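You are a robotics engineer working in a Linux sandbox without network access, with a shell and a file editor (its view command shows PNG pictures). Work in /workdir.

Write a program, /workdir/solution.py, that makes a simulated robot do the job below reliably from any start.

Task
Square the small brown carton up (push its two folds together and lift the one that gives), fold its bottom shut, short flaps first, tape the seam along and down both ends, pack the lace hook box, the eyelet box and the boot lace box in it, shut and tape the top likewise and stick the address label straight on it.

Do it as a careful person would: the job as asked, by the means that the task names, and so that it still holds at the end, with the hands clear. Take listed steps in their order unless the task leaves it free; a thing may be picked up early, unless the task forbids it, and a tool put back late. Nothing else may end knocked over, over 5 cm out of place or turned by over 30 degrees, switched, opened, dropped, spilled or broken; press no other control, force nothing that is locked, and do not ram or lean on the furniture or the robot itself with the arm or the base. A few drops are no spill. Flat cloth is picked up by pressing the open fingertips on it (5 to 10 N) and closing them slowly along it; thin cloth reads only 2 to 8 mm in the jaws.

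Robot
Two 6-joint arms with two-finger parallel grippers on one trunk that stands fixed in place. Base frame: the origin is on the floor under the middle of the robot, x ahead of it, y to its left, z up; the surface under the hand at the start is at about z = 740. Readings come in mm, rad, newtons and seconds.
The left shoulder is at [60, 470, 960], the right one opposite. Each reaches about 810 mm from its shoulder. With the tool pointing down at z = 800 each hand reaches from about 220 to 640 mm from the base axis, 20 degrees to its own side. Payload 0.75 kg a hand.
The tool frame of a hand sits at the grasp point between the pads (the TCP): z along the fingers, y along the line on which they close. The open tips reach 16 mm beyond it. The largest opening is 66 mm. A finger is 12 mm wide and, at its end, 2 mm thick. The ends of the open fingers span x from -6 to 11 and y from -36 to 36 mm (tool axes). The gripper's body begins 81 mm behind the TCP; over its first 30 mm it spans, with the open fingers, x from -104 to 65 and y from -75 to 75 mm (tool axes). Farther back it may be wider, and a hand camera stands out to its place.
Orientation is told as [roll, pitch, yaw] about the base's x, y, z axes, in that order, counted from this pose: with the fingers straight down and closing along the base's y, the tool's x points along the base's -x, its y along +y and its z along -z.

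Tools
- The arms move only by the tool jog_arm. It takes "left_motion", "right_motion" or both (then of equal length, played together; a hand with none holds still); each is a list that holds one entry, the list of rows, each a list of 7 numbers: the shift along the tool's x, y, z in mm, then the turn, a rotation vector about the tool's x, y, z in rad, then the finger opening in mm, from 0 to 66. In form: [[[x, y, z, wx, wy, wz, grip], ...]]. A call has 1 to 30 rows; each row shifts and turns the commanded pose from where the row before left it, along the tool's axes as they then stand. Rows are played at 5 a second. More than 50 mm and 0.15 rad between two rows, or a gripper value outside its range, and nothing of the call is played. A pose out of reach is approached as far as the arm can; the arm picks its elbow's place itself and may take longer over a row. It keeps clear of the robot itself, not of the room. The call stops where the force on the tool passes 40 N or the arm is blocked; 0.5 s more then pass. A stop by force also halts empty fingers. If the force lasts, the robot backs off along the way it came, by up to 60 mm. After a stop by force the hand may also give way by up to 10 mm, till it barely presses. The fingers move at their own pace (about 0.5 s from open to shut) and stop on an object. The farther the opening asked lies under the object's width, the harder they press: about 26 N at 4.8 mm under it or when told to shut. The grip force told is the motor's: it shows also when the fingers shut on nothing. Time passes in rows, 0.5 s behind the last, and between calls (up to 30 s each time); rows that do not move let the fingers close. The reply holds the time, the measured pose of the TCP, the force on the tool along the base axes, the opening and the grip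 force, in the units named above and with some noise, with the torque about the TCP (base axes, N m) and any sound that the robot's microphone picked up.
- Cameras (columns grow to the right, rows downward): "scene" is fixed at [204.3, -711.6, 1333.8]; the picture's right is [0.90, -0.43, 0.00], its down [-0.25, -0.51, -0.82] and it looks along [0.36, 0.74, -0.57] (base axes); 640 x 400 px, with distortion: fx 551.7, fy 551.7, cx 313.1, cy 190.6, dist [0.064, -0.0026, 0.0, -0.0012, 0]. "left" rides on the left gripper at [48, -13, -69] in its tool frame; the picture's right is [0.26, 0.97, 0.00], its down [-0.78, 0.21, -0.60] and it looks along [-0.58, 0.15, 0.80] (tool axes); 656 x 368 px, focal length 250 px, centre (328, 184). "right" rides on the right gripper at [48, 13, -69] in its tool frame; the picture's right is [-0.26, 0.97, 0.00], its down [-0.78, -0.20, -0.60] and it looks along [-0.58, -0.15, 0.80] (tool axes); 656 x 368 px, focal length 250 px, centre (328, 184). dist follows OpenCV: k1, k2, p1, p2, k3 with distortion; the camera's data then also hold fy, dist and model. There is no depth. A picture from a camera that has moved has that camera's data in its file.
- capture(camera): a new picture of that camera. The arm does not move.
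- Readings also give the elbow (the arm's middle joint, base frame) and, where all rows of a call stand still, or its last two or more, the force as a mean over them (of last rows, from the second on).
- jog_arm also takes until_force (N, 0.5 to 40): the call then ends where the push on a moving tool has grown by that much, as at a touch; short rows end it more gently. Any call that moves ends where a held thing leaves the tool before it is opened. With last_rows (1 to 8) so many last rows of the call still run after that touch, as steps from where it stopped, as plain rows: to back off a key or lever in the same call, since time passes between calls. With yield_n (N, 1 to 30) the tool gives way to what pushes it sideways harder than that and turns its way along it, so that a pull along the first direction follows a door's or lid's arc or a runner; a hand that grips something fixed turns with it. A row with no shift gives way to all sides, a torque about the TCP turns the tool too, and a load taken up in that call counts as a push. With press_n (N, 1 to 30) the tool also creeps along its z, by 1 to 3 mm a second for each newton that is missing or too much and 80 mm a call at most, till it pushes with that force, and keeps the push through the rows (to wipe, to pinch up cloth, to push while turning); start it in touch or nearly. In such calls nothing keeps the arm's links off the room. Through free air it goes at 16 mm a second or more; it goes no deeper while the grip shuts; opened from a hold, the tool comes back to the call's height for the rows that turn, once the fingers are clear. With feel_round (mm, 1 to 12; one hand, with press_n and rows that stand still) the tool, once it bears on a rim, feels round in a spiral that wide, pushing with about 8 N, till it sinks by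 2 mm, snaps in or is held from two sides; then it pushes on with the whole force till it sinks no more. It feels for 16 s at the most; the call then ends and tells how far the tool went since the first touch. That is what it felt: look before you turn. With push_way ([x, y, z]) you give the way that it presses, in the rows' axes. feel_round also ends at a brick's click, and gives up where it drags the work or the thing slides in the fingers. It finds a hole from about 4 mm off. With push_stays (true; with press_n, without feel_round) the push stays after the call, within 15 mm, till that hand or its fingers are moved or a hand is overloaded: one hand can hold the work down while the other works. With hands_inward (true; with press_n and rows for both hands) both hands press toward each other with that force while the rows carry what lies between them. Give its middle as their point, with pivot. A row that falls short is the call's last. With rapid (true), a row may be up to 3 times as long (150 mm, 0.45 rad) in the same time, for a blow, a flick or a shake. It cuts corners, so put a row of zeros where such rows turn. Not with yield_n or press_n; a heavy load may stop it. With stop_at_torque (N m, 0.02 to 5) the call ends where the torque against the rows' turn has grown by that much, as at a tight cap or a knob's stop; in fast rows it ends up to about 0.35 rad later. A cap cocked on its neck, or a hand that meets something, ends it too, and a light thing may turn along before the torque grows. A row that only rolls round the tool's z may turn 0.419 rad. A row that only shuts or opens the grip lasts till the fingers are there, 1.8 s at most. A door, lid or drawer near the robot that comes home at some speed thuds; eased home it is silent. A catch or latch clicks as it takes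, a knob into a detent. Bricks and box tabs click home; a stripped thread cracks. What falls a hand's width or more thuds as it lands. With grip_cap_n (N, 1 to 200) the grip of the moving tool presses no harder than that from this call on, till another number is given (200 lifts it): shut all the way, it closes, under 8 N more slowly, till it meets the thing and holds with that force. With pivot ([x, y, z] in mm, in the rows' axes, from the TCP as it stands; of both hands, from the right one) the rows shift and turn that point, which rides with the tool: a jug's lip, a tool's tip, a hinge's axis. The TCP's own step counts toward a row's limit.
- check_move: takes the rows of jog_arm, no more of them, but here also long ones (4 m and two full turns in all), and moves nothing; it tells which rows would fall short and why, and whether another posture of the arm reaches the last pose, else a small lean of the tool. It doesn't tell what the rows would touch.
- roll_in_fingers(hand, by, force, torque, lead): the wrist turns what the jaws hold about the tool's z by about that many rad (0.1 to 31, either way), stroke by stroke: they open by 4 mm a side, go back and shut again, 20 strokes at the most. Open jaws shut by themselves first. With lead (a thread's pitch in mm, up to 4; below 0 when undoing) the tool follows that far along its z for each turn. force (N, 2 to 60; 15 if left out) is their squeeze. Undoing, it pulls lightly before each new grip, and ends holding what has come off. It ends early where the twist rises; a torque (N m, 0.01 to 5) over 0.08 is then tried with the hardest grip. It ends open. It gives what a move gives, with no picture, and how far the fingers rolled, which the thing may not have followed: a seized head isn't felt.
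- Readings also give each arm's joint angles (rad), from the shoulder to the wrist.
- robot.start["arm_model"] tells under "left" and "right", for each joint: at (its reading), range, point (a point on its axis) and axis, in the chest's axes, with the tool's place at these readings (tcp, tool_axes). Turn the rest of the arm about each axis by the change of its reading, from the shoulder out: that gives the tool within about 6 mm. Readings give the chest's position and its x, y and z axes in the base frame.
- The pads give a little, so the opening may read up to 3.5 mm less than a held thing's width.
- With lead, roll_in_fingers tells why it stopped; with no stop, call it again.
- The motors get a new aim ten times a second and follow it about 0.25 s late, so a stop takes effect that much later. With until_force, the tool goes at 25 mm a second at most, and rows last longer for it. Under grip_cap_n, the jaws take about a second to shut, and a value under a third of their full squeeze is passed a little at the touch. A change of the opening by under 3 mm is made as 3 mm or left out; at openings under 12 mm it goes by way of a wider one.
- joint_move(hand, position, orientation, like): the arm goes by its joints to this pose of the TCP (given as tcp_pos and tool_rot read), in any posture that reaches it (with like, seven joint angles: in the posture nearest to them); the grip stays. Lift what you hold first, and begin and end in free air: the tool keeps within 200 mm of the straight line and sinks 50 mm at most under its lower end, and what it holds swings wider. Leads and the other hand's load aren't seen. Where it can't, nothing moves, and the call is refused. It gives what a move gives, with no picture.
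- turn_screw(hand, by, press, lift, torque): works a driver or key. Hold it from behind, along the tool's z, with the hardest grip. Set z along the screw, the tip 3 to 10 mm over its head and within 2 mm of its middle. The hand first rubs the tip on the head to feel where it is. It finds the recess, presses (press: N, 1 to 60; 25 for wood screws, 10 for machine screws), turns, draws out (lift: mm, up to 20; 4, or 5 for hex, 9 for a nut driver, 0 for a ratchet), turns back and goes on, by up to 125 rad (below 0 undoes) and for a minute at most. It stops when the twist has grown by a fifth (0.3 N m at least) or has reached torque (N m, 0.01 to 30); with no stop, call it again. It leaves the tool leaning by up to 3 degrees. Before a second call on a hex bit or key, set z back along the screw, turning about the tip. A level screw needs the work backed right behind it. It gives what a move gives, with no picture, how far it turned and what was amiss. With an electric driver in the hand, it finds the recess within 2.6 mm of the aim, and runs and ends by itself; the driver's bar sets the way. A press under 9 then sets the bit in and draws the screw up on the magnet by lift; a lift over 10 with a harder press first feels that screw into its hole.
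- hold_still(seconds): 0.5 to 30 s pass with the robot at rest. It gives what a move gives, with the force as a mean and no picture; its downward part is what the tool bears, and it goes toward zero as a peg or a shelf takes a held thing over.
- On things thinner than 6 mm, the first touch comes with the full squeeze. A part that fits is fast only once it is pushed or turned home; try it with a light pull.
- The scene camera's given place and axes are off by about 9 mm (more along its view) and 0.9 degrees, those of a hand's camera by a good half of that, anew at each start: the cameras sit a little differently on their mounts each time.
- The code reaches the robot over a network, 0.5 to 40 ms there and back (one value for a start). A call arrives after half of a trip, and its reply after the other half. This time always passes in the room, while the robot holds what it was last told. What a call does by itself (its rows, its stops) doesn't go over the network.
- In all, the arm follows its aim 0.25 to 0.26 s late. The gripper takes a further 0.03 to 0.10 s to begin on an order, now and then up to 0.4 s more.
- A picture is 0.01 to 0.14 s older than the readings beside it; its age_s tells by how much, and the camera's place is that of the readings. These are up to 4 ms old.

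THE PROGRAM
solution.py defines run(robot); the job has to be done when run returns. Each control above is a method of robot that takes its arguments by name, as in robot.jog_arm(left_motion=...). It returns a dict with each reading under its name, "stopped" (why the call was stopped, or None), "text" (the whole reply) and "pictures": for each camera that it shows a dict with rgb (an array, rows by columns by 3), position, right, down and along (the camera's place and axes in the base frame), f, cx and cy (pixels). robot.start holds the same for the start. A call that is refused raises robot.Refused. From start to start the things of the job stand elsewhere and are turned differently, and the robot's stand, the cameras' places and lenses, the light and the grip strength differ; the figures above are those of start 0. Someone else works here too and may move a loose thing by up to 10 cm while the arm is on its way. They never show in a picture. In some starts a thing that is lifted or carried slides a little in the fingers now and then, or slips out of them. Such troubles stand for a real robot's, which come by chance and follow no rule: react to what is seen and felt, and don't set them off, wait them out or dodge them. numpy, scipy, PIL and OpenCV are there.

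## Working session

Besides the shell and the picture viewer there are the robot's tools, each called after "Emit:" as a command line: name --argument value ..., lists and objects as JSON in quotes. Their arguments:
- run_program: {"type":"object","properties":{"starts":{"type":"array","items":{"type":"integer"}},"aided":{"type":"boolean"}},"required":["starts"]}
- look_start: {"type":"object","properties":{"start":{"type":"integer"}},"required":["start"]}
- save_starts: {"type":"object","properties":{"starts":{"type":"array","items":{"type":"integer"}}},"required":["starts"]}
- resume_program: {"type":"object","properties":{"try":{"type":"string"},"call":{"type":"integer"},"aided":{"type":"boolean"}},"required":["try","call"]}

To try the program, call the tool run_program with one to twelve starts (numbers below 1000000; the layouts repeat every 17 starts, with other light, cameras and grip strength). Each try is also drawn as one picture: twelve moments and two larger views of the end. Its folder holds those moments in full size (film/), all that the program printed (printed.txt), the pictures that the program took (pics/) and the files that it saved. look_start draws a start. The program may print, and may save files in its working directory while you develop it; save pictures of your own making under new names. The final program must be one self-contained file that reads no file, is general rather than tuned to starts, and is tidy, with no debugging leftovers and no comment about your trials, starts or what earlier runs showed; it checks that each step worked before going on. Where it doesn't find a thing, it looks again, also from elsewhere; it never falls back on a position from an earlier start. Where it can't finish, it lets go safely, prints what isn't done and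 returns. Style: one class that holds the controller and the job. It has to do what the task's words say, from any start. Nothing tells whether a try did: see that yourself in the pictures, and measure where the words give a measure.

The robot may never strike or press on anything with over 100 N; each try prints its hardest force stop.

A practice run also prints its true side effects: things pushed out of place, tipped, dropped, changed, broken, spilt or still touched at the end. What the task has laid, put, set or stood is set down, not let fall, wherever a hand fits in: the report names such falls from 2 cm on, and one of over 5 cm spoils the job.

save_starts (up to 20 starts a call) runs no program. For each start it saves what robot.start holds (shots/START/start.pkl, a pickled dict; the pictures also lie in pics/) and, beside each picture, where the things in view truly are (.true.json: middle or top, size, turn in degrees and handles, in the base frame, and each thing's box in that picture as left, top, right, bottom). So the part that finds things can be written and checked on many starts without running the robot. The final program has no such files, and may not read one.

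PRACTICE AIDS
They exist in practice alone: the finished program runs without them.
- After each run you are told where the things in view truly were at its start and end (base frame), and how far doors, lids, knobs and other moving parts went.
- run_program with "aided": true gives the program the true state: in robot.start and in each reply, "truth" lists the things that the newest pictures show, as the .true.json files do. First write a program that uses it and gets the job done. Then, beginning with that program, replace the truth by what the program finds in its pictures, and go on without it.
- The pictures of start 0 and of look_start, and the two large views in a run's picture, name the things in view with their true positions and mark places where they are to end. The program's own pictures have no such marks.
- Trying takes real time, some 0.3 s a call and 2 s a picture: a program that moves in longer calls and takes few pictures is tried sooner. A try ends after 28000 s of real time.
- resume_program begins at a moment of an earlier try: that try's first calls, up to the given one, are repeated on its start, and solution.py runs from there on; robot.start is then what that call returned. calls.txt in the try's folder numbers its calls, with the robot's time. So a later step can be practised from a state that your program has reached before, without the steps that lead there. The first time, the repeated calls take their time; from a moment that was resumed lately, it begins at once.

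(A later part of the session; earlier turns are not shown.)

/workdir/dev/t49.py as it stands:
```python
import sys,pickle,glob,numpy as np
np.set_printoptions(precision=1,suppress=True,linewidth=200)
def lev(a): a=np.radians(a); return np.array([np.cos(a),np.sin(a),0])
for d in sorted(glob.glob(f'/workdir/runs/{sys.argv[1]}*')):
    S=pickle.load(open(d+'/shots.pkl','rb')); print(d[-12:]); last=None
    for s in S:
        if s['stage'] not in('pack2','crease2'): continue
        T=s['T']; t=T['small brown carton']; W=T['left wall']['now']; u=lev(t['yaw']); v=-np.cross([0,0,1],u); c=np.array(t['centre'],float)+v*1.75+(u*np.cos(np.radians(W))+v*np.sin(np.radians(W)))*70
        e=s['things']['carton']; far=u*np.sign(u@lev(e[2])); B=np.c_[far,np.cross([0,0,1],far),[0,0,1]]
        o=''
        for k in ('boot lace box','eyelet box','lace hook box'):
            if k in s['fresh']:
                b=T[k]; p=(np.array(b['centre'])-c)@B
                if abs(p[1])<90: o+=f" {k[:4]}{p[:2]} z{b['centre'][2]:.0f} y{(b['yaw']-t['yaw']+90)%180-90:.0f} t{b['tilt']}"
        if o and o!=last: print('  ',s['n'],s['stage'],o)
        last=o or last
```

```bash
cd /workdir && cat src/20_motion.py; cat dev/harness.py dev/j3.py dev/b.sh
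```

```text
class Slipped(RuntimeError):
    """What the fingers held has left them."""


class Unreachable(RuntimeError):
    """A move was not begun, since the arm could not make it."""


class CartonPacker:
    """The controller of both arms, the cameras, and the job."""

    def __init__(self, robot):
        self.robot, self.reply, self.heard = robot, robot.start, ''
        self.random = np.random.default_rng(0)
        self.things, self.mat_colour, self.nominal, self.edge = {}, {}, {}, 0
        self.retries, self.gun_home, self.aside, self.caught, self.torn = 0, None, 0, False, False
        self.spot, self.label_hold, self.label_laid = None, None, False
        self.mount = {camera: np.zeros(6) for camera in ('scene', *SIDE)}
        self.arm = {hand: Record(offset=np.zeros(6), grip=66.0, tip=FINGERTIP, held=None, loads=[],
                                 spheres=np.zeros((0, 4))) for hand in SIDE}
        for hand in SIDE:
            self.resync(hand)

    # ------------------------------------------------------------------------------------------------ readings

    def call(self, control, **arguments):
        self.reply = getattr(self.robot, control)(**arguments)
        self.heard += ' '.join(line for line in self.reply['text'].split('\n') if 'heard' in line)
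        return self.reply

    def read_pose(self, hand):
        axes = Rotation.from_euler('xyz', self.reply[hand + '_tool_rot']).as_matrix() @ DOWN
        return np.array(self.reply[hand + '_tcp_pos']), axes

    def read_joints(self, hand, pose=None):
        """The joint readings, sharpened by the tool's pose, which is told more finely."""
        q = np.delete(self.reply[hand + '_joint angles'], 2)
        (p, axes), (read_p, read_axes) = forward(hand, q), pose or self.read_pose(hand)
        weight = 1 / np.repeat([0.15, 0.0005], 3)
        error = np.r_[read_p - p, rotvec(read_axes @ axes.T)] * weight
        system = np.vstack([jacobian(hand, q) * weight[:, None], np.eye(6) / 0.002])
        return q + np.linalg.lstsq(system, np.r_[error, np.zeros(6)], rcond=None)[0]

    def joints(self, hand):
        return self.read_joints(hand) + self.arm[hand].offset

    def pose(self, hand):
        """Where the tool truly is."""
        return forward(hand, self.joints(hand))

    def aim(self, hand):
        """Where the tool is meant to be."""
        return forward(hand, self.arm[hand].goal)

    def miss(self, hand):
        """The way from where the fingertips are meant to be to where they are."""
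        (p, axes), (aim, aim_axes) = self.pose(hand), self.aim(hand)
        return p - aim + (axes - aim_axes) @ self.arm[hand].tip

    def width(self, hand):
        return self.reply[hand + '_width']

    # -------------------------------------------------------------------------------------------------- motion

    def resync(self, hand):
        """Go on from where the arm is, as the robot does after a stop; the commanded pose is then only guessed."""
        arm = self.arm[hand]
        arm.sense, arm.bias, arm.push = np.zeros(6), np.zeros(6), np.zeros(3)
        arm.goal, arm.adrift = self.joints(hand), True
        arm.command = forward(hand, self.order(hand, arm.goal))

    def order(self, hand, q):
        """Take q as the arm's goal, and give the joint angles to command for it."""
        arm = self.arm[hand]
        arm.sense, arm.goal = np.clip(arm.sense + (q - arm.goal) / 0.004, -1, 1), q
        command = q - arm.offset + arm.bias + give(hand, q, arm.sense, [(arm.tip, arm.push)] + arm.loads)
        return np.clip(command, JOINT_LOW + 0.004, JOINT_HIGH - 0.004)

    def anchor(self, hand):
        """In free air: learn the commanded pose anew, by an absolute move or else from where the arm rests."""
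        arm = self.arm[hand]
        command = self.order(hand, arm.goal)
        if abs(arm.goal[4]) > 0.2 and self.room(hand, arm.goal[None], self.obstacles())[0] > 15:
            p, axes = forward(hand, command)
            with suppress(self.robot.Refused):
                self.call('joint_move', hand=hand, position=p.tolist(), like=np.insert(command, 2, 0).tolist(),
                          orientation=Rotation.from_matrix(axes @ DOWN).as_euler('xyz').tolist())
                arm.command, arm.adrift = (p, axes), False
                return self.heed([hand])
        arm.command = forward(hand, command + self.joints(hand) - arm.goal)

    def heed(self, hands):
        """Break off if the last move of these hands did not run to its end."""
        stopped, text = self.reply['stopped'], self.reply['text']
        if stopped or 'out of reach' in text:
            for hand in SIDE if 'measured one' in text else hands:
                self.resync(hand)
            cause = stopped or 'out of reach'
            raise (Slipped if 'left the tool' in cause else RuntimeError)(f'the move was stopped ({cause})')

    def follow(self, paths, pushes=None):
        """Play equally long joint paths, with the force that each tool is to exert at each step."""
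        rows = {hand: [] for hand in paths}
        for i in range(len(next(iter(paths.values())))):
            ends = {}
            for hand, path in paths.items():
                if pushes:
                    self.arm[hand].push = pushes[hand][i]
                ends[hand] = forward(hand, self.order(hand, path[i]))
            count = max(len(between(self.arm[hand].command, end, 48, 8.3)) for hand, end in ends.items())
            for hand, end in ends.items():
                arm = self.arm[hand]
                for p, axes in divide(arm.command, end, count):
                    back = arm.command[1].T
                    rows[hand].append(np.r_[back @ (p - arm.command[0]), rotvec(back @ axes), arm.grip].tolist())
                    arm.command = p, axes
        for first in range(0, len(rows[hand]), 30):
            self.call('jog_arm', **{hand + '_motion': [rows[hand][first:first + 30]] for hand in rows})
            self.heed(rows)

    def play(self, **poses):
        """Pass through equally long lists of poses."""
        paths = {}
        for hand, way in poses.items():
            now = self.arm[hand].goal
            paths[hand] = path = inverse(hand, way, np.sign(now[4]))
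            if not (self.reserve(hand, path).min() > 0 and np.abs(np.diff([now, *path], axis=0)).max() < 0.9):
                raise Unreachable(f'the {hand} arm cannot reach its place')
        self.follow(paths, {hand: [pose[2] if len(pose) > 2 else np.zeros(3) for pose in way]
                            for hand, way in poses.items()})

    def move(self, step=25, rows=1, **targets):
        """Go straight to the poses, by at most this step a row, and change the push evenly on the way."""
        count = max(rows, *(len(between(self.aim(hand), pose, step)) for hand, pose in targets.items()))
        ways = {}
        for hand, pose in targets.items():
            pushes = np.linspace(self.arm[hand].push, pose[2] if len(pose) > 2 else np.zeros(3), count + 1)[1:]
            ways[hand] = [(*at, push) for at, push in zip(divide(self.aim(hand), pose, count), pushes)]
        self.play(**ways)

    def nudge(self, hand, by, step=25):
        self.move(step, **{hand: shifted(self.aim(hand), by)})

    def settle(self, *hands, within=1.5):
        """In free air: trim the command till the joints are at their goal."""
        for _ in range(3):
            errors = {hand: self.arm[hand].goal - self.joints(hand) for hand in hands}
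            off = [hand for hand in hands if np.linalg.norm(self.miss(hand)) > within or np.abs(errors[hand]).max() > 0.012]
            if not off:
                return
            for hand in off:
                arm, error = self.arm[hand], errors[hand]
                large = np.abs(error) > within / 1000
                arm.bias = np.clip(arm.bias + 0.8 * error * large, -0.05, 0.05)
                arm.sense = np.where(large, arm.sense + 0.7 * (np.sign(error) - arm.sense), arm.sense)
            self.follow({hand: [self.arm[hand].goal] for hand in off})

    def set_down(self, hand, rest, above=20):
        """From this far above a pose, lower the hand till its load stands, or a little below the pose."""
        self.move(15, **{hand: shifted(rest, above * Z)})
        self.settle(hand)
        for height in range(above - 8, -6, -4):
            self.move(4, **{hand: shifted(rest, height * Z)})
            if self.miss(hand)[2] > 5:
                return self.move(4, **{hand: shifted(rest, (height + 3) * Z)})

    def fingers(self, hand, opening):
        """Open or shut the fingers, and give the width at which they end."""
        self.arm[hand].grip = float(opening)
        with suppress(Slipped):
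            self.follow({hand: [self.arm[hand].goal] * 7})
        return self.width(hand)

    def wait(self, seconds):
        return self.call('hold_still', seconds=seconds)

    # ------------------------------------------------------------------------------------------------ planning

    def spheres(self, hand, path, opening):
        """Middles and radii of spheres that cover the arm (the first ten), its hand and its load along a path."""
        links = chain(hand, path)
        finger = FINGER_SPHERES + [0, opening / 2, 0, 0]
        local = np.vstack([finger, finger * [1, -1, 1, 1], HAND_SPHERES, self.arm[hand].spheres])
        upper = [shoulder(hand) + (links.elbow - shoulder(hand)) * t for t in (0, 0.33, 0.66, 1)]
        fore = [links.elbow + (links.wrist - links.elbow) * t for t in (0.2, 0.4, 0.55, 0.7, 0.85, 1)]
        carried = links.tcp[:, None] + local[:, :3] @ links.axes.transpose(0, 2, 1)
        return np.concatenate([np.stack(upper + fore, 1), carried], 1), np.r_[62, [42] * 3, [35] * 6, local[:, 3]]

    def obstacles(self, ignore=()):
        """Upright boxes (middles, half sizes, axes) round the room's fixtures and the parts of all known things."""
        boxes = [(middle, half, np.eye(3)) for middle, half in ROOM['table' in ignore:]]
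        for name, thing in self.things.items():
            if name not in ignore:
                axes = yawed(thing.at[2])
                for part in (thing.bulk or thing.shape)(thing.at):
                    low, high = (part @ axes).min(0), (part @ axes).max(0)
                    boxes.append((axes @ (low + high) / 2, (high - low) / 2, axes))
        arms = {hand: self.spheres(hand, arm.goal[None], arm.grip) for hand, arm in self.arm.items()
                if hand not in ignore}
        return Record(boxes=[np.array(column) for column in zip(*boxes)], arms=arms)

    def reserve(self, hand, path):
        """At each step of a path, by how much the joint that is nearest to a limit could still turn."""
        readings = path - self.arm[hand].offset
        return np.minimum(readings - JOINT_LOW, JOINT_HIGH - readings).min(1)

    def clearances(self, hand, path, obstacles, opening=None):
        """For each step of a joint path, the clearance from each obstacle and from each limit of the arm."""
        points, radii = self.spheres(hand, path, self.arm[hand].grip if opening is None else opening)
        rooms = [(gaps(points[:, 2:], obstacles.boxes) - radii[2:]).min(2)]

        def apart(a, a_radii, b, b_radii):
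            return (np.linalg.norm(a[:, :, None] - b[:, None], axis=3) - a_radii[:, None] - b_radii).min((1, 2))

        rooms += [apart(points, radii, *arm) for name, arm in obstacles.arms.items() if name != hand]
        rooms.append(apart(points[:, 10:], radii[10:], points[:, :7], radii[:7]))
        rooms.append(300 * self.reserve(hand, path) - 8)
        stretch = np.linalg.norm(points[:, 9] - shoulder(hand), axis=1)
        outward = UPPER_ARM * np.sin(path[:, 1] + ELBOW_OFFSET) + FOREARM * np.sin(path[:, 1] + path[:, 2])
        rooms += [stretch - 125, 2 * (602 - stretch), (outward - 25) / 2]
        return np.nan_to_num(np.column_stack(rooms), nan=-1000)

    def room(self, hand, path, obstacles, opening=None):
        return self.clearances(hand, path, obstacles, opening).min(1)

    def leeway(self, parts, *ignore, fixtures=True):
        """How far the parts keep from all things but those named, the room's fixtures and the table's edge."""
        points, boxes = dots(parts), self.obstacles((*ignore, *SIDE)).boxes
        room = gaps(points, [column[1 if fixtures else len(ROOM):] for column in boxes]).min()
        return min(room, points[:, 0].min() - 185, points[:, 0].mean() - self.edge - 45) if fixtures else room

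    @contextmanager
    def supposing(self, name, at):
        """Plan as if a thing were at another place."""
        thing = self.things[name]
        before, thing.at = thing.at, at
        try:
            yield
        finally:
            thing.at = before

    def choose(self, hand, options, ignore=(), opening=None, enough=12):
        """Of (choice, poses) in order of liking, the first that has room all along, else the roomiest.

        Gives the choice, the joint angles for its first pose, and its least room.
        """
        obstacles, best = self.obstacles(ignore), Record(room=-np.inf, choice=None)
        for choice, poses in options:
            way = poses[:1] + [pose for a, b in zip(poses, poses[1:]) for pose in between(a, b)]
            paths = [inverse(hand, way, bend) for bend in (1, -1)]
            for path in sorted(paths, key=lambda path: np.abs(path[:, [3, 5]]).max(0).sum()):
                if self.reserve(hand, path).min() > 0:
                    room = min(self.room(hand, path, obstacles, opening).min(), 200 * np.abs(path[:, 4]).min() - 25)
                    if room > best.room + 2:
                        best = Record(choice=choice, start=path[0], end=path[-1], room=room)
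                    if best.room >= enough:
                        return best
        return best

    def least_room(self):
        """The spheres and boxes are ample, so a step that has failed may cut into them more each time."""
        return -4 - 7 * min(self.retries, 3)

    def prepare(self, hand, options, ignore=(), opening=None, enough=12):
        """Choose among the options and go to the first pose of the chosen one."""
        best = self.choose(hand, options, ignore, opening, enough)
        if best.room < self.least_room():
            raise RuntimeError(f'there is no room for the {hand} hand')
        self.travel(hand, best.start, opening)
        return best.choice

    def route(self, hand, goal, opening, direct=True, margin=18):
        """A joint path to the goal that keeps clear of everything: straight, or by via points found from both ends.

        A load is tipped little more or less on the way than at the ends.
        """
        ends, obstacles = np.array([self.arm[hand].goal, goal]), self.obstacles()
        at_ends = self.clearances(hand, ends, obstacles, opening)

        def tilts(path):
            return chain(hand, path).axes[:, 2] @ (self.arm[hand].grasp[1][2] if self.arm[hand].held else np.zeros(3))

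        def free(a, b):
            path = joint_line(a, b)
< truncated lines 287-320 >
... ends[self.random.integers(2)]
            lift = (Z + self.random.normal(0, 0.4, 3)) * self.random.uniform(0, 260) * scale
            via = inverse(hand, [shifted(forward(hand, q), lift)], np.sign(q[4]))[0]
            return np.r_[via[:3], q[3:]] if abs(via[4]) < 0.3 or np.abs(via - q)[3:].max() > 0.7 else via
        middle = ends[0] + (ends[1] - ends[0]) * self.random.random(6)
        return middle + scale * self.random.normal([0, -0.4, 0, 0, 0, 0], [0.3, 0.4, 0.4, 0.8, 0.8, 0.8])

    def travel(self, hand, goal, opening=None):
        """Go to these joint angles round all that is in the way, and set the fingers meanwhile."""
        arm = self.arm[hand]
        for attempt in range(4):
            path = self.route(hand, goal, max(arm.grip, opening or 0), attempt == 0)
            arm.bias, arm.push = np.zeros(6), np.zeros(3)
            try:
                if arm.adrift:
                    self.anchor(hand)
                arm.grip = arm.grip if opening is None else float(opening)
                self.follow({hand: np.vstack([path, goal])})
                if np.abs(self.joints(hand) - goal).max() < 0.2:
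                    if arm.adrift:
                        self.anchor(hand)
                        self.follow({hand: [goal]})
                    return
            except RuntimeError as trouble:
                if 'out of reach' not in str(trouble):
                    raise
            self.resync(hand)
        raise RuntimeError(f'the {hand} arm did not get to its place')

    def withdraw(self, hand, distance=110):
        """Draw the hand away from what it is at, by the roomiest straight way."""
        pose, obstacles, bend = self.aim(hand), self.obstacles(), np.sign(self.arm[hand].goal[4])
        ways = [divide(pose, shifted(pose, distance * unit(up * Z - back * pose[1][:, 2])), 6)
                for up, back in ((1, 0), (1, 1), (0, 1))]
        rooms = [np.minimum(self.room(hand, inverse(hand, way, bend), obstacles), 20).sum() for way in ways]
        self.play(**{hand: ways[np.argmax(rooms)]})

    def park(self, hand):
        """Take a hand out of the way, high up on its own side and out of the scene camera's line of sight."""
        spots = np.array([[waist, lean, elbow, 0, 1.2, 0] for waist in (0, -0.4, -0.8)
                          for lean, elbow in ((-0.45, 1.9), (-1.0, 2.4))])
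        sight = np.linspace(self.nominal['scene'][0], (400, -150, 820), 20)
        off_sight = np.linalg.norm(self.spheres(hand, spots, 66)[0][:, 3:, None] - sight, axis=3).min((1, 2))
        merit = np.minimum(off_sight, 170) + 10 * np.minimum(self.room(hand, spots, self.obstacles()), 30)
        self.travel(hand, spots[merit.argmax()])


# ======================================================================== dev harness
import sys, pickle, time, traceback, marshal, types, glob, os, json
np.set_printoptions(precision=1, suppress=True, linewidth=220)
class Spy:
    def __init__(y, robot, s): y.r = robot; y.s = s
    def __getattr__(y, k): return getattr(y.r, k)
    def capture(y, camera):
        y.got = r = y.r.capture(camera=camera); y.s.n += 1; y.s.take(r); return r
class Dev(CartonPacker):
    def __init__(s, robot):
        s.n = 0; s.T = {}; s.shots = []; s.trace = []; s.out = open('log.txt', 'w', buffering=1); s.t0 = time.time()
        super().__init__(Spy(robot, s)); s.take(robot.start)
    def log(s, *a): print(f"[{s.n} {s.reply['time']:.0f}s]", *a, file=s.out)
    def take(s, r):
        s.fresh = {t['name'].replace('small brown carton ', ''): t for t in r.get('truth', [])}; s.T.update(s.fresh)
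    def call(s, control, **k):
        s.n += 1
        try: r = super().call(control, **k)
        except s.robot.Refused as e: s.n -= 1; s.log('  REFUSED', control, str(e)[:200]); raise
        s.take(r)
        ex = [x for x in r['text'].split('\n') if not x.startswith(('left_', 'right_', 'chest', 'time', 'right joints', 'left joints', 'stops so far', 'Stops so far'))]
        if ex and control != 'capture': s.log('  !!', control, [x[:200] for x in ex], np.array(r['left_force']), np.array(r['right_force']))
        return r
    def snap(s, camera):
        v = super().snap(camera); r = s.reply; v.index = len(s.shots)
        s.shots.append(dict(n=s.n, cam=camera, reply={k: x for k, x in r.items() if k not in ('pictures', 'truth')}, T=dict(s.T), fresh=list(s.fresh),
            nominal=s.nominal, pic={k: x for k, x in s.robot.got['pictures'][camera].items() if k != 'rgb'}, mount=dict(s.mount), off={h: s.arm[h].offset for h in SIDE},
            things={k: t.at.copy() for k, t in s.things.items()}, stage=getattr(s, 'stage', '')))
        return v
    def name_of(s, thing): return next((k for k, t in s.things.items() if t is thing), str(thing.colours))
    def measure(s, views, thing, guess):
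        at, sup = super().measure(views, thing, guess)
        s.log('  measure', s.name_of(thing), [v.index for v in views], 'from', np.array(guess), 'to', at, f'sup {sup:.2f} sh {s.share(views, thing.colours, thing.shape(at)):.2f}', s.true_of(thing)); return at, sup
    def true_of(s, thing):
        if len(thing.colours) == 4: return ''
        k = {'card': 'small brown carton', 'blue': 'lace hook box', 'yellow': 'eyelet box', 'green': 'boot lace box', 'white': 'address label', 'red': 'red tape gun'}[thing.colours[0]]
        if s.name_of(thing) == 'board': k = 'goods board'
        t = s.T.get(k)
        if not t: return ''
        if k == 'small brown carton' and 'left wall' in s.T:
            W = s.T['left wall']['now']; fl = {k.replace(' flap', '').replace(' bottom', 'B').replace(' top', 'T'): round(v['now']) for k, v in s.T.items() if 'flap' in k and abs(v['now']) > 2}
            c = np.array(t['centre'], float)
            if c[2] > 770:
                sg = 1 if c[2] > 830 else -1; u = level(t['yaw']); v = np.cross(Z, u) * sg; c = c + v * 1.75 + blend(u, v, W) * 70
            return f"TRUE {c} {t['yaw']} tilt {t['tilt']} W {W} {fl}"
        return f"TRUE {t['centre']} {t['yaw']} tilt {t['tilt']}"
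    def align(s, views, colours, shape, guess, *a):
        at, sup = super().align(views, colours, shape, guess, *a)
        if len(guess) < 3: s.log('  align', [v.index for v in views], at, f'sup {sup:.2f}', s.T.get('red tape gun', {}).get('centre'))
        return at, sup
    def calibrate(s, views):
        sup = super().calibrate(views); s.log('calibrate', f'{sup:.2f}', s.things['carton'].at, s.true_of(s.things['carton']), {h: np.degrees(a.offset) for h, a in s.arm.items()}, s.mount); return sup
    def choose(s, hand, options, *a, **k):
        t = time.time(); seen = []; b = super().choose(hand, ((seen.append(o) or o) for o in options), *a, **k)
        if sys._getframe(1).f_code.co_name == 'prepare' and b.room < 5: s.log('  WHY', [why(s, hand, p, *a[:2]) for c, p in seen[:8]])
        if sys._getframe(1).f_code.co_name == 'prepare' and (b.room < 5 or getattr(b, 'choice', 0) is not None): s.log('  choose', hand, getattr(b, 'choice', None), f'room {b.room:.0f}', np.degrees(getattr(b, 'start', 0)).round(), f'{time.time() - t:.1f}s')
        return b
    def follow(s, paths, pushes=None):
        try:
            super().follow(paths, pushes)
            if getattr(s, 'watch', 0) and s.arm['right'].held and s.arm['right'].push.any(): s.snap('scene')
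        finally:
            for h in paths:
                a = s.arm[h]; s.trace.append(dict(h=h, n=s.n, who=sys._getframe(1).f_code.co_name, cmd=inverse(h, [a.command], np.sign(a.goal[4]))[0], q=s.read_joints(h), sense=a.sense, push=a.push, held=bool(a.loads), F=s.reply[h + '_force'], adrift=a.adrift, rows=len(paths[h]), last=np.diff(np.array(paths[h])[-3:], axis=0)))
            f = sys._getframe(1)
            while f.f_code.co_name in ('play', 'move', 'nudge', 'follow', 'roll', 'press_on', 'fold_both', 'dab'): f = f.f_back
            if f.f_code.co_name not in ('travel', 'withdraw'):
                out = ''
                for h in SIDE:
                    a = s.arm[h]
                    if h in paths or a.push.any():
                        p, R = s.pose(h); out += f" {h[0].upper()} tip{(p + R @ a.tip).round(1)} m{s.miss(h)} F{np.array(s.reply[h + '_force']).round()}" + (f" w{s.width(h)} g{s.reply[h + '_grasp_force']}" if abs(s.width(h) - a.grip) > 0.5 else '')
                if s.arm['right'].held and s.arm['right'].held[0] == 'tape gun' and 'red tape gun' in s.fresh and type(s) is Dev and 'carton' in s.things: out += s.roller()
                c = s.things.get('carton'); tr = s.true_of(c) if c else ''
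                s.log(f'   .{f.f_code.co_name}:{f.f_lineno}', out.replace('[ ', '[').replace('  ', ' ').replace('. ', ' ').replace('.]', ']'), tr if tr != getattr(s, 'tr', '') else ''); s.tr = tr
    def wait(s, seconds):
        r = super().wait(seconds)
        if seconds > 1: s.log('   .wait', r['left_width'], r['right_width'], r['right_grasp_force'], s.true_of(s.things['carton']))
        return r
    def sight_gun(s):
        s.stage0, s.stage = getattr(s, 'stage', ''), 'sight'
        try: super().sight_gun()
        finally: s.stage = s.stage0; s.log('  SIGHT aside', s.aside)
    def roller(s):
        g = s.T['red tape gun']; c = np.array(g['centre'], float); d = np.array(g['handles'][0]) - c; G0 = s.pose('right')[1] @ s.arm['right'].grasp[1].T
        def f(w):
            G = turn(w) @ G0; y = np.radians(g['yaw'])
            return np.r_[(G @ [-93.4, -17.5, 0] - d) / .5, (np.degrees(np.arccos(np.clip(G[2, 2], -1, 1))) - g['tilt']) / .3, (G[1, 0] * np.cos(y) - G[0, 0] * np.sin(y)) / (.005 * np.hypot(G[0, 0], G[1, 0]) + 1e-3)]
        w = least_squares(f, np.zeros(3)).x; G = turn(w) @ G0; t = s.T['small brown carton']; u = level(t['yaw']); v = np.cross(Z, u) * (1 if t['centre'][2] > 830 else -1)
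        m = np.array(t['centre'], float) + v * 1.75 + blend(u, v, s.T['left wall']['now']) * 70 + Z * 53.5; far = u * np.sign(u @ level(s.things['carton'].at[2])); B = np.c_[far, np.cross(Z, far), Z]
        return f" ROLLER{(c + G @ GUN_ROLLER - m) @ B} turned{w @ G0} axle{np.degrees(G[:, 2] @ B)[[0, 2]]}"
    def err(s, h, tag=''):
        s.log('  ', tag, h, 'at', s.pose(h)[0], 'miss', s.miss(h), 'F', np.array(s.reply[h + '_force']), 'w', s.width(h))
    def save(s, name):
        import copy
        d = {k: v for k, v in s.__dict__.items() if k not in ('robot', 'reply', 'trace', 'shots', 'out', 't0', 'res')}
        d['things'] = {k: (t.colours, t.at, {a: b for a, b in vars(t).items() if a not in ('colours', 'at', 'shape', 'bulk')}, pack_fn(t.shape), pack_fn(t.bulk)) for k, t in s.things.items()}
        d['arm'] = {h: Record(**{**vars(a), 'held': a.held and (a.held[0], Record(**{**vars(a.held[1]), 'shape': pack_fn(a.held[1].shape), 'bulk': pack_fn(a.held[1].bulk)}))}) for h, a in s.arm.items()}
        pickle.dump(d, open(name + '.pkl', 'wb')); s.log('SAVED', name, 'call', s.n)
    def load(s, path):
        d = pickle.load(open(path, 'rb')); T = dict(s.T)
        d['things'] = {k: Record(colours=c, at=at, shape=unpack_fn(a), bulk=unpack_fn(b), **rest) for k, (c, at, rest, a, b) in d['things'].items()}
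        for a in d['arm'].values():
            if a.held: a.held[1].shape, a.held[1].bulk = unpack_fn(a.held[1].shape), unpack_fn(a.held[1].bulk)
        s.__dict__.update(d); s.T.update(T)
        if 'spot' not in d and hasattr(s.things['carton'], 'rim'): s.spot = np.array(TOP_SPOT if s.things['carton'].rim < 880 else (385, -150, 37), float)
        for t in [*s.things.values(), *(a.held[1] for a in s.arm.values() if a.held)]: t.least = getattr(t, 'least', -np.inf)
    def dump(s): pickle.dump(s.shots, open('shots.pkl', 'wb')); pickle.dump(s.trace, open('trace.pkl', 'wb'))
def pack_fn(f):
    if f is None: return None
    return f.__closure__[0].cell_contents if f.__closure__ else f.__name__
def unpack_fn(x): return None if x is None else globals()[x] if isinstance(x, str) else resting(x)
def run(robot):
    s = Dev(robot)
    try: job(s)
    except Exception: s.log('EXC', traceback.format_exc()[-1500:]); print('EXC', traceback.format_exc()[-120:])
    finally: s.log('END real', round(time.time() - s.t0)); s.dump()
def why(s,hand,poses,ignore=(),opening=None):
    way=poses[:1]+[p for a,b in zip(poses,poses[1:]) for p in between(a,b)]; ob=s.obstacles(ignore); out=[]
    names=['table','base','mast','leaflet','wall']['table' in ignore:]+[n for n,t in s.things.items() if n not in ignore for _ in (t.bulk or t.shape)(t.at)]
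    for bend in (1,-1):
        q=inverse(hand,way,bend)
        if not np.isfinite(q).all(): return 'far@%d/%d'%(np.isnan(q).any(1).argmax(),len(q))
        P,r=s.spheres(hand,q,s.arm[hand].grip if opening is None else opening); T={}
        for k,n in enumerate(names):
            g=gaps(P[:,2:],[b[k:k+1] for b in ob.boxes])[:,0]-r[2:]; T[f'{n}#{k}/s{g.min(0).argmin()+2}']=g.min(1)
        for h,(p,pr) in ob.arms.items():
            if h!=hand: T['arm']=(np.linalg.norm(P[:,:,None]-p[:,None],axis=3)-r[:,None]-pr).min((1,2))
        d=np.linalg.norm(P[:,10:,None]-P[:,None,:7],axis=3)-r[10:,None]-r[:7]; T[f'self/s{d.min((0,2)).argmin()+10}']=d.min((1,2))
        m=np.minimum(q-JOINT_LOW,JOINT_HIGH-q); T[f'joint{m.min(0).argmin()}']=300*m.min(1)-8; st=np.linalg.norm(P[:,9]-shoulder(hand),axis=1); T['near']=st-125; T['far']=2*(602-st); T['straight']=200*np.abs(q[:,4])-25
        k=min(T,key=lambda k:T[k].min()); out.append((T[k].min(),f'{k}@{T[k].argmin()}/{len(q)}'))
    return max(out)[1]
STOP = os.environ.get('X', None) or open('/workdir/tmp/stop').read().strip()
NAMES = 'survey room square stand short crease1 shift1 tape1 turn shift2 pack0 pack1 pack2 crease2 tape2 label'.split()
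def steps(s): return [(n, f) for n, (_, f) in zip(NAMES, s.steps())]
def key(r): return '%.1f_%.0f_%.0f' % (r['time'], r['left_tcp_pos'][0] * 10, r['right_tcp_pos'][1] * 10)
def job(s):
    S = steps(s); names = [n for n, _ in S]; first = 0
    if s.robot.start['time'] > 1:
        f = min(glob.glob('/workdir/tmp/ck/*.pkl'), key=lambda f: np.abs(np.array(os.path.basename(f).split('_')[:3], float) - np.array(key(s.robot.start).split('_'), float)) @ [1, 1, 1] - os.path.getmtime(f) * 1e-7)
        s.load(f); first = names.index(f[:-4].split('_')[-1]) + 1; s.log('LOADED', f)
    for name, fn in S[first:]:
        def step():
            s.stage = name; s.log('=====', name)
            try: fn()
            except Exception as e:
                s.log("TROUBLE", name, e if isinstance(e, RuntimeError) else repr(e) + traceback.format_exc()[-300:], '@' + '>'.join(f.name for f in traceback.extract_tb(e.__traceback__)[1:6] if f.name not in ('follow', 'play'))); s.dump(); raise
        if not s.attempt(name, step): s.log('GAVE UP', name); break
        s.wait(0.5); s.save('/workdir/tmp/ck/' + key(s.reply) + '_' + name); s.dump()
        if name == STOP: break
#!/bin/bash
# build a dev solution: src + harness + job file
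cd /workdir; cat src/[1-8]*.py dev/harness.py "$@" > solution.py; python3 -c "import ast;ast.parse(open('solution.py').read())"
```

```bash
cd /workdir && sed -n '/def free_spot/,$p' src/50_square.py; sed -n '/def inspect/,/^    def [a-z]*_/p' src/30_vision.py src/40_survey.py
```

```text
    def free_spot(self, spot, shape, needs=lambda at: []):
        """The place near this one where the standing carton has room, and a way for each (hand, opening, ways)."""
        best, found = -np.inf, None
        for cost, shift in SHIFTS:
            at = np.r_[np.add(spot, shift), 90, np.zeros(4)]
            if 10 - cost > best:
                room = min(10, self.leeway(shape(at), 'carton') - 5)
                for hand, opening, ways in needs(at) if room - cost > best else []:
                    if room - cost > best:
                        room = min(room, self.choose(hand, ways, ('carton', *SIDE), opening, room).room)
                if room > self.least_room() and room - cost > best:
                    best, found = room - cost, at
        if found is None:
            raise RuntimeError('there is no free place for the carton')
        return found

    def raising_way(self, heading, dip, spot=FOLDING_SPOT):
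        """How the right hand takes the lying carton by its upper bottom flap and stands it on its top flaps.

        The carton is swung only in the air, since dragging it sideways would shut its soft creases again.
        """
        yaw = self.things['carton'].at[2] + 180
        crease = self.by_lying(0, 2 * SHORT + 1.5 * CARD) + HIGH * level(yaw + 90)
        end = self.right_crease(spot, TABLE + FLAP + 2 * HIGH)
        start, rest = self.pinch(crease, yaw, dip, heading), self.pinch(end, spot[2], 90, heading)
        lifted = crease + 115 * Z + 20 * level(yaw - 90)
        swing = [self.pinch(lifted + (end + 60 * Z - lifted) * [t, t, t ** 4], yaw + (spot[2] - yaw) * t,
                            dip + (90 - dip) * t, heading) for t in np.linspace(0, 1, 8)]
        before = shifted(start, 62 * level(yaw + 90) - 3 * Z)
        return [shifted(before, 30 * Z), before, start, *swing, rest]

    def carry_by_flap(self, way):
        """Shut the fingers on a flap at the way's first pose, carry the carton along it and let go."""
        self.move(12, right=way[0])
        self.settle('right')
        if not 1 < self.fingers('right', 0) < 7:
            self.fingers('right', 52)
            self.nudge('right', -65 * way[0][1][:, 2], 12)
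            raise RuntimeError('the fingers missed the flap')
        self.play(right=[pose for a, b in zip(way, way[1:-1]) for pose in between(a, b, 15, 4.5)])
        self.set_down('right', way[-1], 28)
        self.fingers('right', 36)

    def stand_up(self):
        """Stand the squared carton on its top flaps."""
        carton, spot = self.things['carton'], self.free_spot(FOLDING_SPOT, upturned_carton)
        way = self.reach_for('right', 'carton', self.raising_way, [(*choice, spot) for choice in RAISINGS], 52)
        self.move(right=way[1])
        self.carry_by_flap(way[2:])
        spot[3] = carton.at[3]
        self.stands(upturned_carton, spot, TABLE + FLAP + 2 * HIGH)
        self.nudge('right', -80 * self.aim('right')[1][:, 2])
        self.inspect('carton', 'right', 'left')

    def stands(self, shape, at, rim):
        """Note that the carton now stands with open flaps, whose long creases are at this height."""
        self.add('carton', shape, at, ('card',), ('amber',), (12, 12, 6, 5, 15, 15, 15, 15), range(-30, 150, 10)).rim = rim
        self.spot = None

    def working_ways(self, at):
        """The tightest ways that the hands take at the carton if it stands here: in taping it and clamping it."""
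        with self.supposing('carton', at):
            flap, aside, (dips,), (roll,) = LONG_PUSHERS['left']
            holding = self.pushing(flap, 100, dips, roll, aside), self.holding(*ON_SEAM), self.holding(*BY_SEAM)
            needs = [('right', 22, [(None, self.far_way(*FAR_STARTS[2]) + self.near_way(NEAR_PITCHES[-1]))]),
                     ('left', 66, [(None, [pose[:2] for pose in holding])])]
            if self.things['carton'].shape is upturned_carton:
                needs += self.turning_ways(np.r_[at[:2], TURNED_YAW], 0.15)
            return needs

    def shift_carton(self, spot):
        """Lift the empty carton by a long flap and stand it on the free place nearest to the spot."""
        carton = self.things['carton']
        spot = self.free_spot(spot, carton.shape, self.working_ways)

        def way(heading):
            pitch = 90 - carton.at[4]
            start = self.pinch(self.right_crease(carton.at, carton.rim), carton.at[2], pitch, heading)
            end = self.pinch(self.right_crease(spot, carton.rim), spot[2], pitch, heading)
            return [shifted(start, -85 * start[1][:, 2]), start, shifted(start, 28 * Z), shifted(end, 28 * Z), end]

        self.carry_by_flap(self.reach_for('right', 'carton', way, [(0,), (15,), (-15,)], 60)[1:])
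        carton.at[:3] = self.spot = spot[:3]
        self.nudge('right', -80 * self.aim('right')[1][:, 2])
        self.inspect('carton', 'right', 'left')

    def push_back(self, wall):
        """If the carton has strayed from its spot toward a wall's side (right, far, left, near), push it back by that wall."""
        carton, inward = self.things['carton'], level(self.spot[2] + 90 + 90 * wall)
        stray = (self.spot[:2] - carton.at[:2]) @ inward[:2]
        if stray < 16:
            return
        goal = np.r_[carton.at[:2] + stray * inward[:2], self.spot[2]]

        def pose(at, gap, dip, roll):
            heading, half = at[2] + 90 + 90 * wall, (SHORT, LONG)[wall % 2] + CARD + gap
            return tip_at(np.r_[at[:2], carton.rim - 60] - half * level(heading), pointing(heading, dip, roll))

        def way(*stance):
            return [shifted(pose(carton.at, 26, *stance), 130 * Z), pose(carton.at, 26, *stance), pose(goal, 3, *stance)]

        ways = [(stance, way(*stance)) for stance in product((45, 58, 68, 32), (0, 180))]
        hand = max(SIDE, key=lambda hand: self.choose(hand, ways, ['carton'], 66).room)
        _, before, end = way(*self.prepare(hand, ways, ['carton'], 66))
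        self.move(**{hand: before})
        self.settle(hand)
        self.move(6, **{hand: end})
        carton.at[:3] = goal
        self.nudge(hand, -22 * inward)
        self.withdraw(hand)
        self.inspect('carton', hand, other(hand))
    def inspect(self, name, *hands, dip=50, distance=380):
        """Measure a thing with these hands' cameras and the scene camera; gives the views."""
        middle, views = np.vstack(self.things[name].shape(self.things[name].at)).mean(0), []
        for hand in hands:
            views.append(self.peek(hand, middle, bearing(middle - shoulder(hand)), dip, distance))
            self.park(hand)
        views.append(self.snap('scene'))
        self.refresh(name, views, hands[0])
        return views

    def reach_for(self, hand, name, way, choices, opening, ignore=()):
```

```bash
cd /workdir && python3 dev/t49.py 098; grep -h -A0 "\.wait" runs/098_start*/log.txt | awk '{print $1,$2,$3,$4,$5,$6}' | head -80 | column -c 200
```

```text
098_start187
   568 pack2  eyel[34.4 20. ] z763 y1 t0 lace[-39.2  19.6] z765 y-1 t0
   612 pack2  boot[-0.1  2.7] z796 y-1 t5 eyel[34.4 20. ] z763 y1 t0 lace[-39.2  19.6] z765 y-1 t0
   626 crease2  boot[1.3 2.5] z796 y-2 t5 eyel[35.  19.2] z763 y1 t0 lace[-38.6  18.8] z765 y-1 t0
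   640 crease2  boot[0.3 2.1] z796 y-2 t4 eyel[33.7 19.4] z763 y1 t0 lace[-41.9  18.7] z765 y-1 t0
   642 crease2  boot[0.3 2.1] z796 y-2 t4 eyel[33.7 19.4] z763 y1 t0
   660 crease2  boot[11.1  4.2] z794 y-1 t1 eyel[40.9 21. ] z763 y0 t0
   679 crease2  boot[6.2 4.2] z796 y-1 t4 eyel[34.7 21.4] z763 y2 t0
098_start188
   639 pack2  eyel[35.7 20.6] z763 y2 t0 lace[-36.7  18.6] z765 y1 t0
   669 pack2  eyel[35.7 20.6] z763 y2 t0
   695 pack2  boot[3.9 2.9] z796 y2 t5 eyel[35.7 20.6] z763 y2 t0 lace[-36.7  18.6] z765 y1 t0
   709 crease2  boot[10.9  3.8] z794 y2 t0 eyel[39.4 20.9] z763 y3 t0 lace[-32.2  18.3] z765 y1 t9
   723 crease2  boot[11.7  4.4] z794 y2 t0
   742 crease2  boot[16.5  3.1] z794 y3 t0
   762 crease2  boot[16.8  3.3] z794 y3 t0
098_start189
   547 pack2  eyel[36.5 16.5] z763 y1 t0 lace[-34.2  14.6] z765 y1 t0
   573 pack2  eyel[36.5 16.5] z763 y1 t0
   599 pack2  boot[3.6 0.8] z795 y3 t3 eyel[36.5 16.5] z763 y1 t0 lace[-34.2  14.6] z765 y1 t4
   613 crease2  boot[12.6  0.4] z794 y3 t1 eyel[40.3 16.8] z763 y2 t0 lace[-26.8  13.8] z764 y2 t7
   627 crease2  boot[11.4  2. ] z794 y2 t1
   643 crease2  boot[14.6  3.5] z794 y3 t1 eyel[43.1 18.4] z763 y0 t0
   661 crease2  boot[13.8  2.9] z794 y3 t1 eyel[36.7 19. ] z763 y0 t0
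   664 crease2  boot[13.8  2.9] z794 y3 t1
098_start190
   676 pack2  eyel[36.9 19. ] z763 y3 t0 lace[-35.1  14.8] z765 y-1 t0
   726 pack2  boot[ 3.6 -9.9] z796 y1 t4 eyel[36.9 19. ] z763 y3 t0 lace[-34.3  15.4] z765 y-1 t1
   740 crease2  boot[ 9.4 -9.7] z795 y1 t1 eyel[37.4 18.1] z763 y3 t0 lace[-31.1  15.3] z765 y-2 t8
   754 crease2  boot[ 12.2 -10.1] z794 y1 t0 eyel[36.6 17.5] z763 y2 t0 lace[-31.9  14.7] z765 y-2 t8
   756 crease2  boot[ 12.2 -10.1] z794 y1 t0 eyel[36.6 17.5] z763 y2 t0
   772 crease2  boot[16.6 -9.4] z794 y2 t0 eyel[38.2 18.7] z763 y3 t0
   792 crease2  boot[15.2 -8.2] z794 y3 t0 eyel[32.8 19.6] z763 y5 t0
098_start191
   468 pack2  eyel[34.8 22.6] z763 y1 t0 lace[-37.8  21.8] z765 y-1 t0
   521 pack2  boot[-1.   2.4] z796 y0 t5 eyel[34.8 22.6] z763 y1 t0 lace[-37.8  21.8] z765 y-1 t0
   533 crease2  boot[8.8 2.5] z795 y2 t1 eyel[39.1 22. ] z763 y0 t0 lace[-29.7  21.5] z765 y0 t8
   548 crease2  boot[8.  1.9] z795 y2 t1
   568 crease2  boot[15.2  4.9] z794 y3 t1 eyel[40.4 24.8] z763 y-1 t0
   586 crease2  boot[11.3  5.5] z794 y3 t1 eyel[34.5 24.7] z763 y0 t0
   589 crease2  boot[11.3  5.5] z794 y3 t1
098_start192
   485 pack2  eyel[38.8 20.8] z763 y2 t0 lace[-28.6  18.8] z765 y1 t8
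   490 pack2  eyel[38.8 20.8] z763 y2 t0
   515 pack2  boot[ 5.1 -0.9] z795 y2 t2 eyel[38.8 20.8] z763 y2 t0 lace[-28.6  18.8] z765 y1 t8
   528 crease2  boot[ 8.7 -0.7] z795 y1 t2 eyel[42.4 21. ] z763 y2 t0 lace[-24.2  19.6] z764 y0 t7
   541 crease2  boot[ 8.5 -0.3] z795 y2 t2 eyel[40.3 20.7] z763 y2 t0 lace[-25.5  18.8] z764 y2 t7
   543 crease2  boot[ 8.5 -0.3] z795 y2 t2 eyel[40.3 20.7] z763 y2 t0
   561 crease2  boot[14.5  2.4] z794 y2 t1 eyel[46.8 22.6] z763 y0 t0
   581 crease2  boot[11.1  2.5] z795 y4 t2 eyel[41.9 23.2] z763 y3 t0
098_start193
   555 pack2  eyel[36.6 25.4] z763 y2 t0 lace[-34.6  21.8] z765 y2 t0
   607 pack2  boot[3.7 4.3] z795 y2 t3 eyel[36.6 25.4] z763 y2 t0 lace[-33.2  21.6] z765 y2 t4
   620 crease2  boot[10.3  3.7] z795 y2 t1 eyel[40.7 24.9] z763 y1 t0 lace[-26.6  21.8] z764 y1 t7
   634 crease2  boot[10.9  3.4] z795 y3 t1
   654 crease2  boot[14.6  4.4] z794 y2 t1 eyel[45.9 25.9] z763 y0 t0
   673 crease2  boot[10.7  6.5] z795 y3 t2 eyel[42.5 27.6] z763 y0 t0
098_start194
   499 pack2  eyel[36.2 20.6] z763 y0 t0 lace[-35.4  19.2] z765 y0 t0
   547 pack2  boot[2.6 0.3] z795 y1 t3 eyel[36.2 20.6] z763 y0 t0 lace[-34.  19.] z765 y0 t4
   560 crease2  boot[11.1  1. ] z795 y2 t1 eyel[39.9 20.9] z763 y1 t0 lace[-28.1  18.6] z764 y1 t8
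   574 crease2  boot[10.3  0.3] z795 y2 t1
   594 crease2  boot[16.1  1.1] z794 y2 t1 eyel[44.1 20.4] z763 y1 t0
   612 crease2  boot[11.7  2. ] z794 y2 t1 eyel[40. 21.] z763 y1 t0
098_start195
   498 pack2  eyel[36.7 23.4] z763 y-1 t0 lace[-35.7  21.4] z765 y-1 t0
   544 pack2  boot[4.6 2.9] z795 y1 t3 eyel[36.7 23.4] z763 y-1 t0 lace[-34.3  21.2] z765 y-1 t3
   557 crease2  boot[11.   2.7] z794 y2 t1 eyel[39.5 23. ] z763 y-1 t0 lace[-29.3  21.3] z764 y0 t8
   571 crease2  boot[10.2  2.1] z794 y2 t1
   590 crease2  boot[16.   2.8] z794 y2 t1
   609 crease2  boot[10.1  3.9] z794 y2 t1
098_start196
   517 pack2  eyel[39. 22.] z763 y3 t0 lace[-34.9  16.5] z765 y1 t0
   545 pack2  eyel[39. 22.] z763 y3 t0
   570 pack2  boot[2.3 2.8] z795 y3 t3 eyel[39. 22.] z763 y3 t0 lace[-33.5  16.3] z765 y1 t3
   584 crease2  boot[10.9  2.8] z794 y3 t1 eyel[42.6 22.2] z763 y2 t0 lace[-27.7  16.8] z764 y1 t7
   598 crease2  boot[9.5 3.1] z794 y3 t1
   618 crease2  boot[15.   2.2] z794 y3 t1 eyel[46.2 22.3] z763 y2 t0
   638 crease2  boot[9.3 3.5] z795 y2 t2 eyel[39.8 22.8] z763 y2 t0
098_start197
   498 pack2  eyel[37.2 23.3] z763 y3 t0 lace[-35.5  17.2] z765 y0 t0
   502 pack2  eyel[37.2 23.3] z763 y3 t0
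   526 pack2  boot[2.6 2.6] z795 y2 t3 eyel[37.2 23.3] z763 y3 t0 lace[-34.1  17.1] z765 y0 t4
   539 crease2  boot[11.   1.5] z794 y3 t1 eyel[40.6 22.1] z763 y3 t0 lace[-28.5  16.4] z764 y0 t8
   554 crease2  boot[11.6  2.6] z794 y3 t0 eyel[37.2 23.3] z763 y2 t0
   574 crease2  boot[17.2  3.1] z794 y3 t0 eyel[39.3 23.6] z763 y1 t0
   592 crease2  boot[17.6  2.9] z794 y3 t0
098_start198
   530 pack2  eyel[39.9 19.8] z763 y2 t0 lace[-32.6  14.1] z765 y0 t0
   577 pack2  boot[4.6 0.4] z795 y4 t2 eyel[39.9 19.8] z763 y2 t0 lace[-31.2  13.9] z765 y0 t6
   590 crease2  boot[12.3  0.3] z795 y4 t1 eyel[43.6 20.2] z763 y2 t0 lace[-25.   14.8] z764 y1 t7
   604 crease2  boot[ 9.3 -0.7] z794 y3 t1
   623 crease2  boot[16.6 -0.8] z794 y3 t0 eyel[42.9 20.8] z763 y3 t0
   641 crease2  boot[17.1 -1.1] z794 y2 t0 eyel[36. 22.] z763 y4 t0
   644 crease2  boot[17.1 -1.1] z794 y2 t0bash: column: command not found
```

```bash
cd /workdir && for d in runs/098_start* runs/097_start*; do echo -n "$d: "; grep -h "\.wait" $d/log.txt | awk '$6>0.5{printf "%s/%s ", $5,$6}'; echo; done; cat src/30_vision.py | sed -n '/def refresh/,$p'; sed -n '/def recognise/,/def find/p' src/30_vision.py src/40_survey.py | head -60
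```

```text
runs/098_start187: 18.9/3.6 18.2/3.9 20.2/5.1 23.4/27.3 
runs/098_start188: 17.3/3.4 18.0/3.9 38.1/24.7 17.7/4.3 
runs/098_start189: 19.6/3.0 18.6/4.2 21.9/16.9 18.6/2.4 
runs/098_start190: 17.8/2.9 18.8/4.3 36.4/33.0 18.6/2.2 23.8/19.8 18.8/4.0 
runs/098_start191: 18.0/2.5 19.2/2.3 20.4/10.1 18.8/3.3 
runs/098_start192: 18.9/2.2 18.9/3.8 21.0/8.4 19.1/0.8 
runs/098_start193: 19.8/2.4 18.4/4.4 20.2/6.1 18.8/3.0 
runs/098_start194: 19.8/2.6 19.5/2.1 21.4/10.4 19.2/2.4 
runs/098_start195: 19.1/1.8 18.8/2.4 20.6/9.0 17.4/4.4 
runs/098_start196: 18.8/4.1 18.6/3.5 20.3/10.9 18.3/4.2 
runs/098_start197: 19.3/2.4 18.1/2.4 33.7/33.3 19.3/1.9 
runs/098_start198: 19.2/1.9 19.5/2.5 22.0/11.4 19.5/1.5 
runs/097_start170: 18.9/3.6 19.2/1.9 
runs/097_start171: 19.6/2.7 19.6/1.9 21.3/9.3 19.2/1.3 
runs/097_start174: 18.6/4.0 18.6/3.1 19.0/0.8 18.2/4.1 
runs/097_start175: 18.8/3.9 19.2/4.0 
runs/097_start177: 19.6/2.0 17.8/2.4 
runs/097_start180: 17.4/1.3 19.4/2.0 18.1/5.4 32.9/24.4 17.8/3.8 54.4/25.9 
runs/097_start181: 18.2/4.1 18.8/1.8 19.2/1.4 18.5/1.9 
runs/097_start182: 19.6/2.5 18.9/4.4 18.7/3.7 23.8/27.0 
runs/097_start183: 19.5/2.4 19.4/1.8 19.2/3.4 19.2/1.6 
runs/097_start184: 17.6/5.0 18.0/4.2 18.4/5.7 34.6/21.0 
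runs/097_start185: 18.6/2.6 19.0/3.9 19.4/2.1 17.9/1.6 
runs/097_start186: 17.8/2.8 18.9/3.6 
    def recognise(self, name, views, guess):
        """Fit a thing to the views from this guess on, and take the fit if they bear it out."""
        thing = self.things[name]
        at, support = self.measure(views, thing, guess)
        if name in GOODS and 'board' in self.things and self.base_under(name, at)[1] != at[3]:
            at, support = self.measure(views, thing, np.r_[at[:3], self.base_under(name, at)[1]])
        share = self.share(views, thing.colours, thing.shape(at))
        if share > 0.6 and support > (max(0.1, 1.1 - share) if name in GOODS else 0.45):
            thing.at = at
        return thing.at is at

    def find(self, name, views, hand):
```

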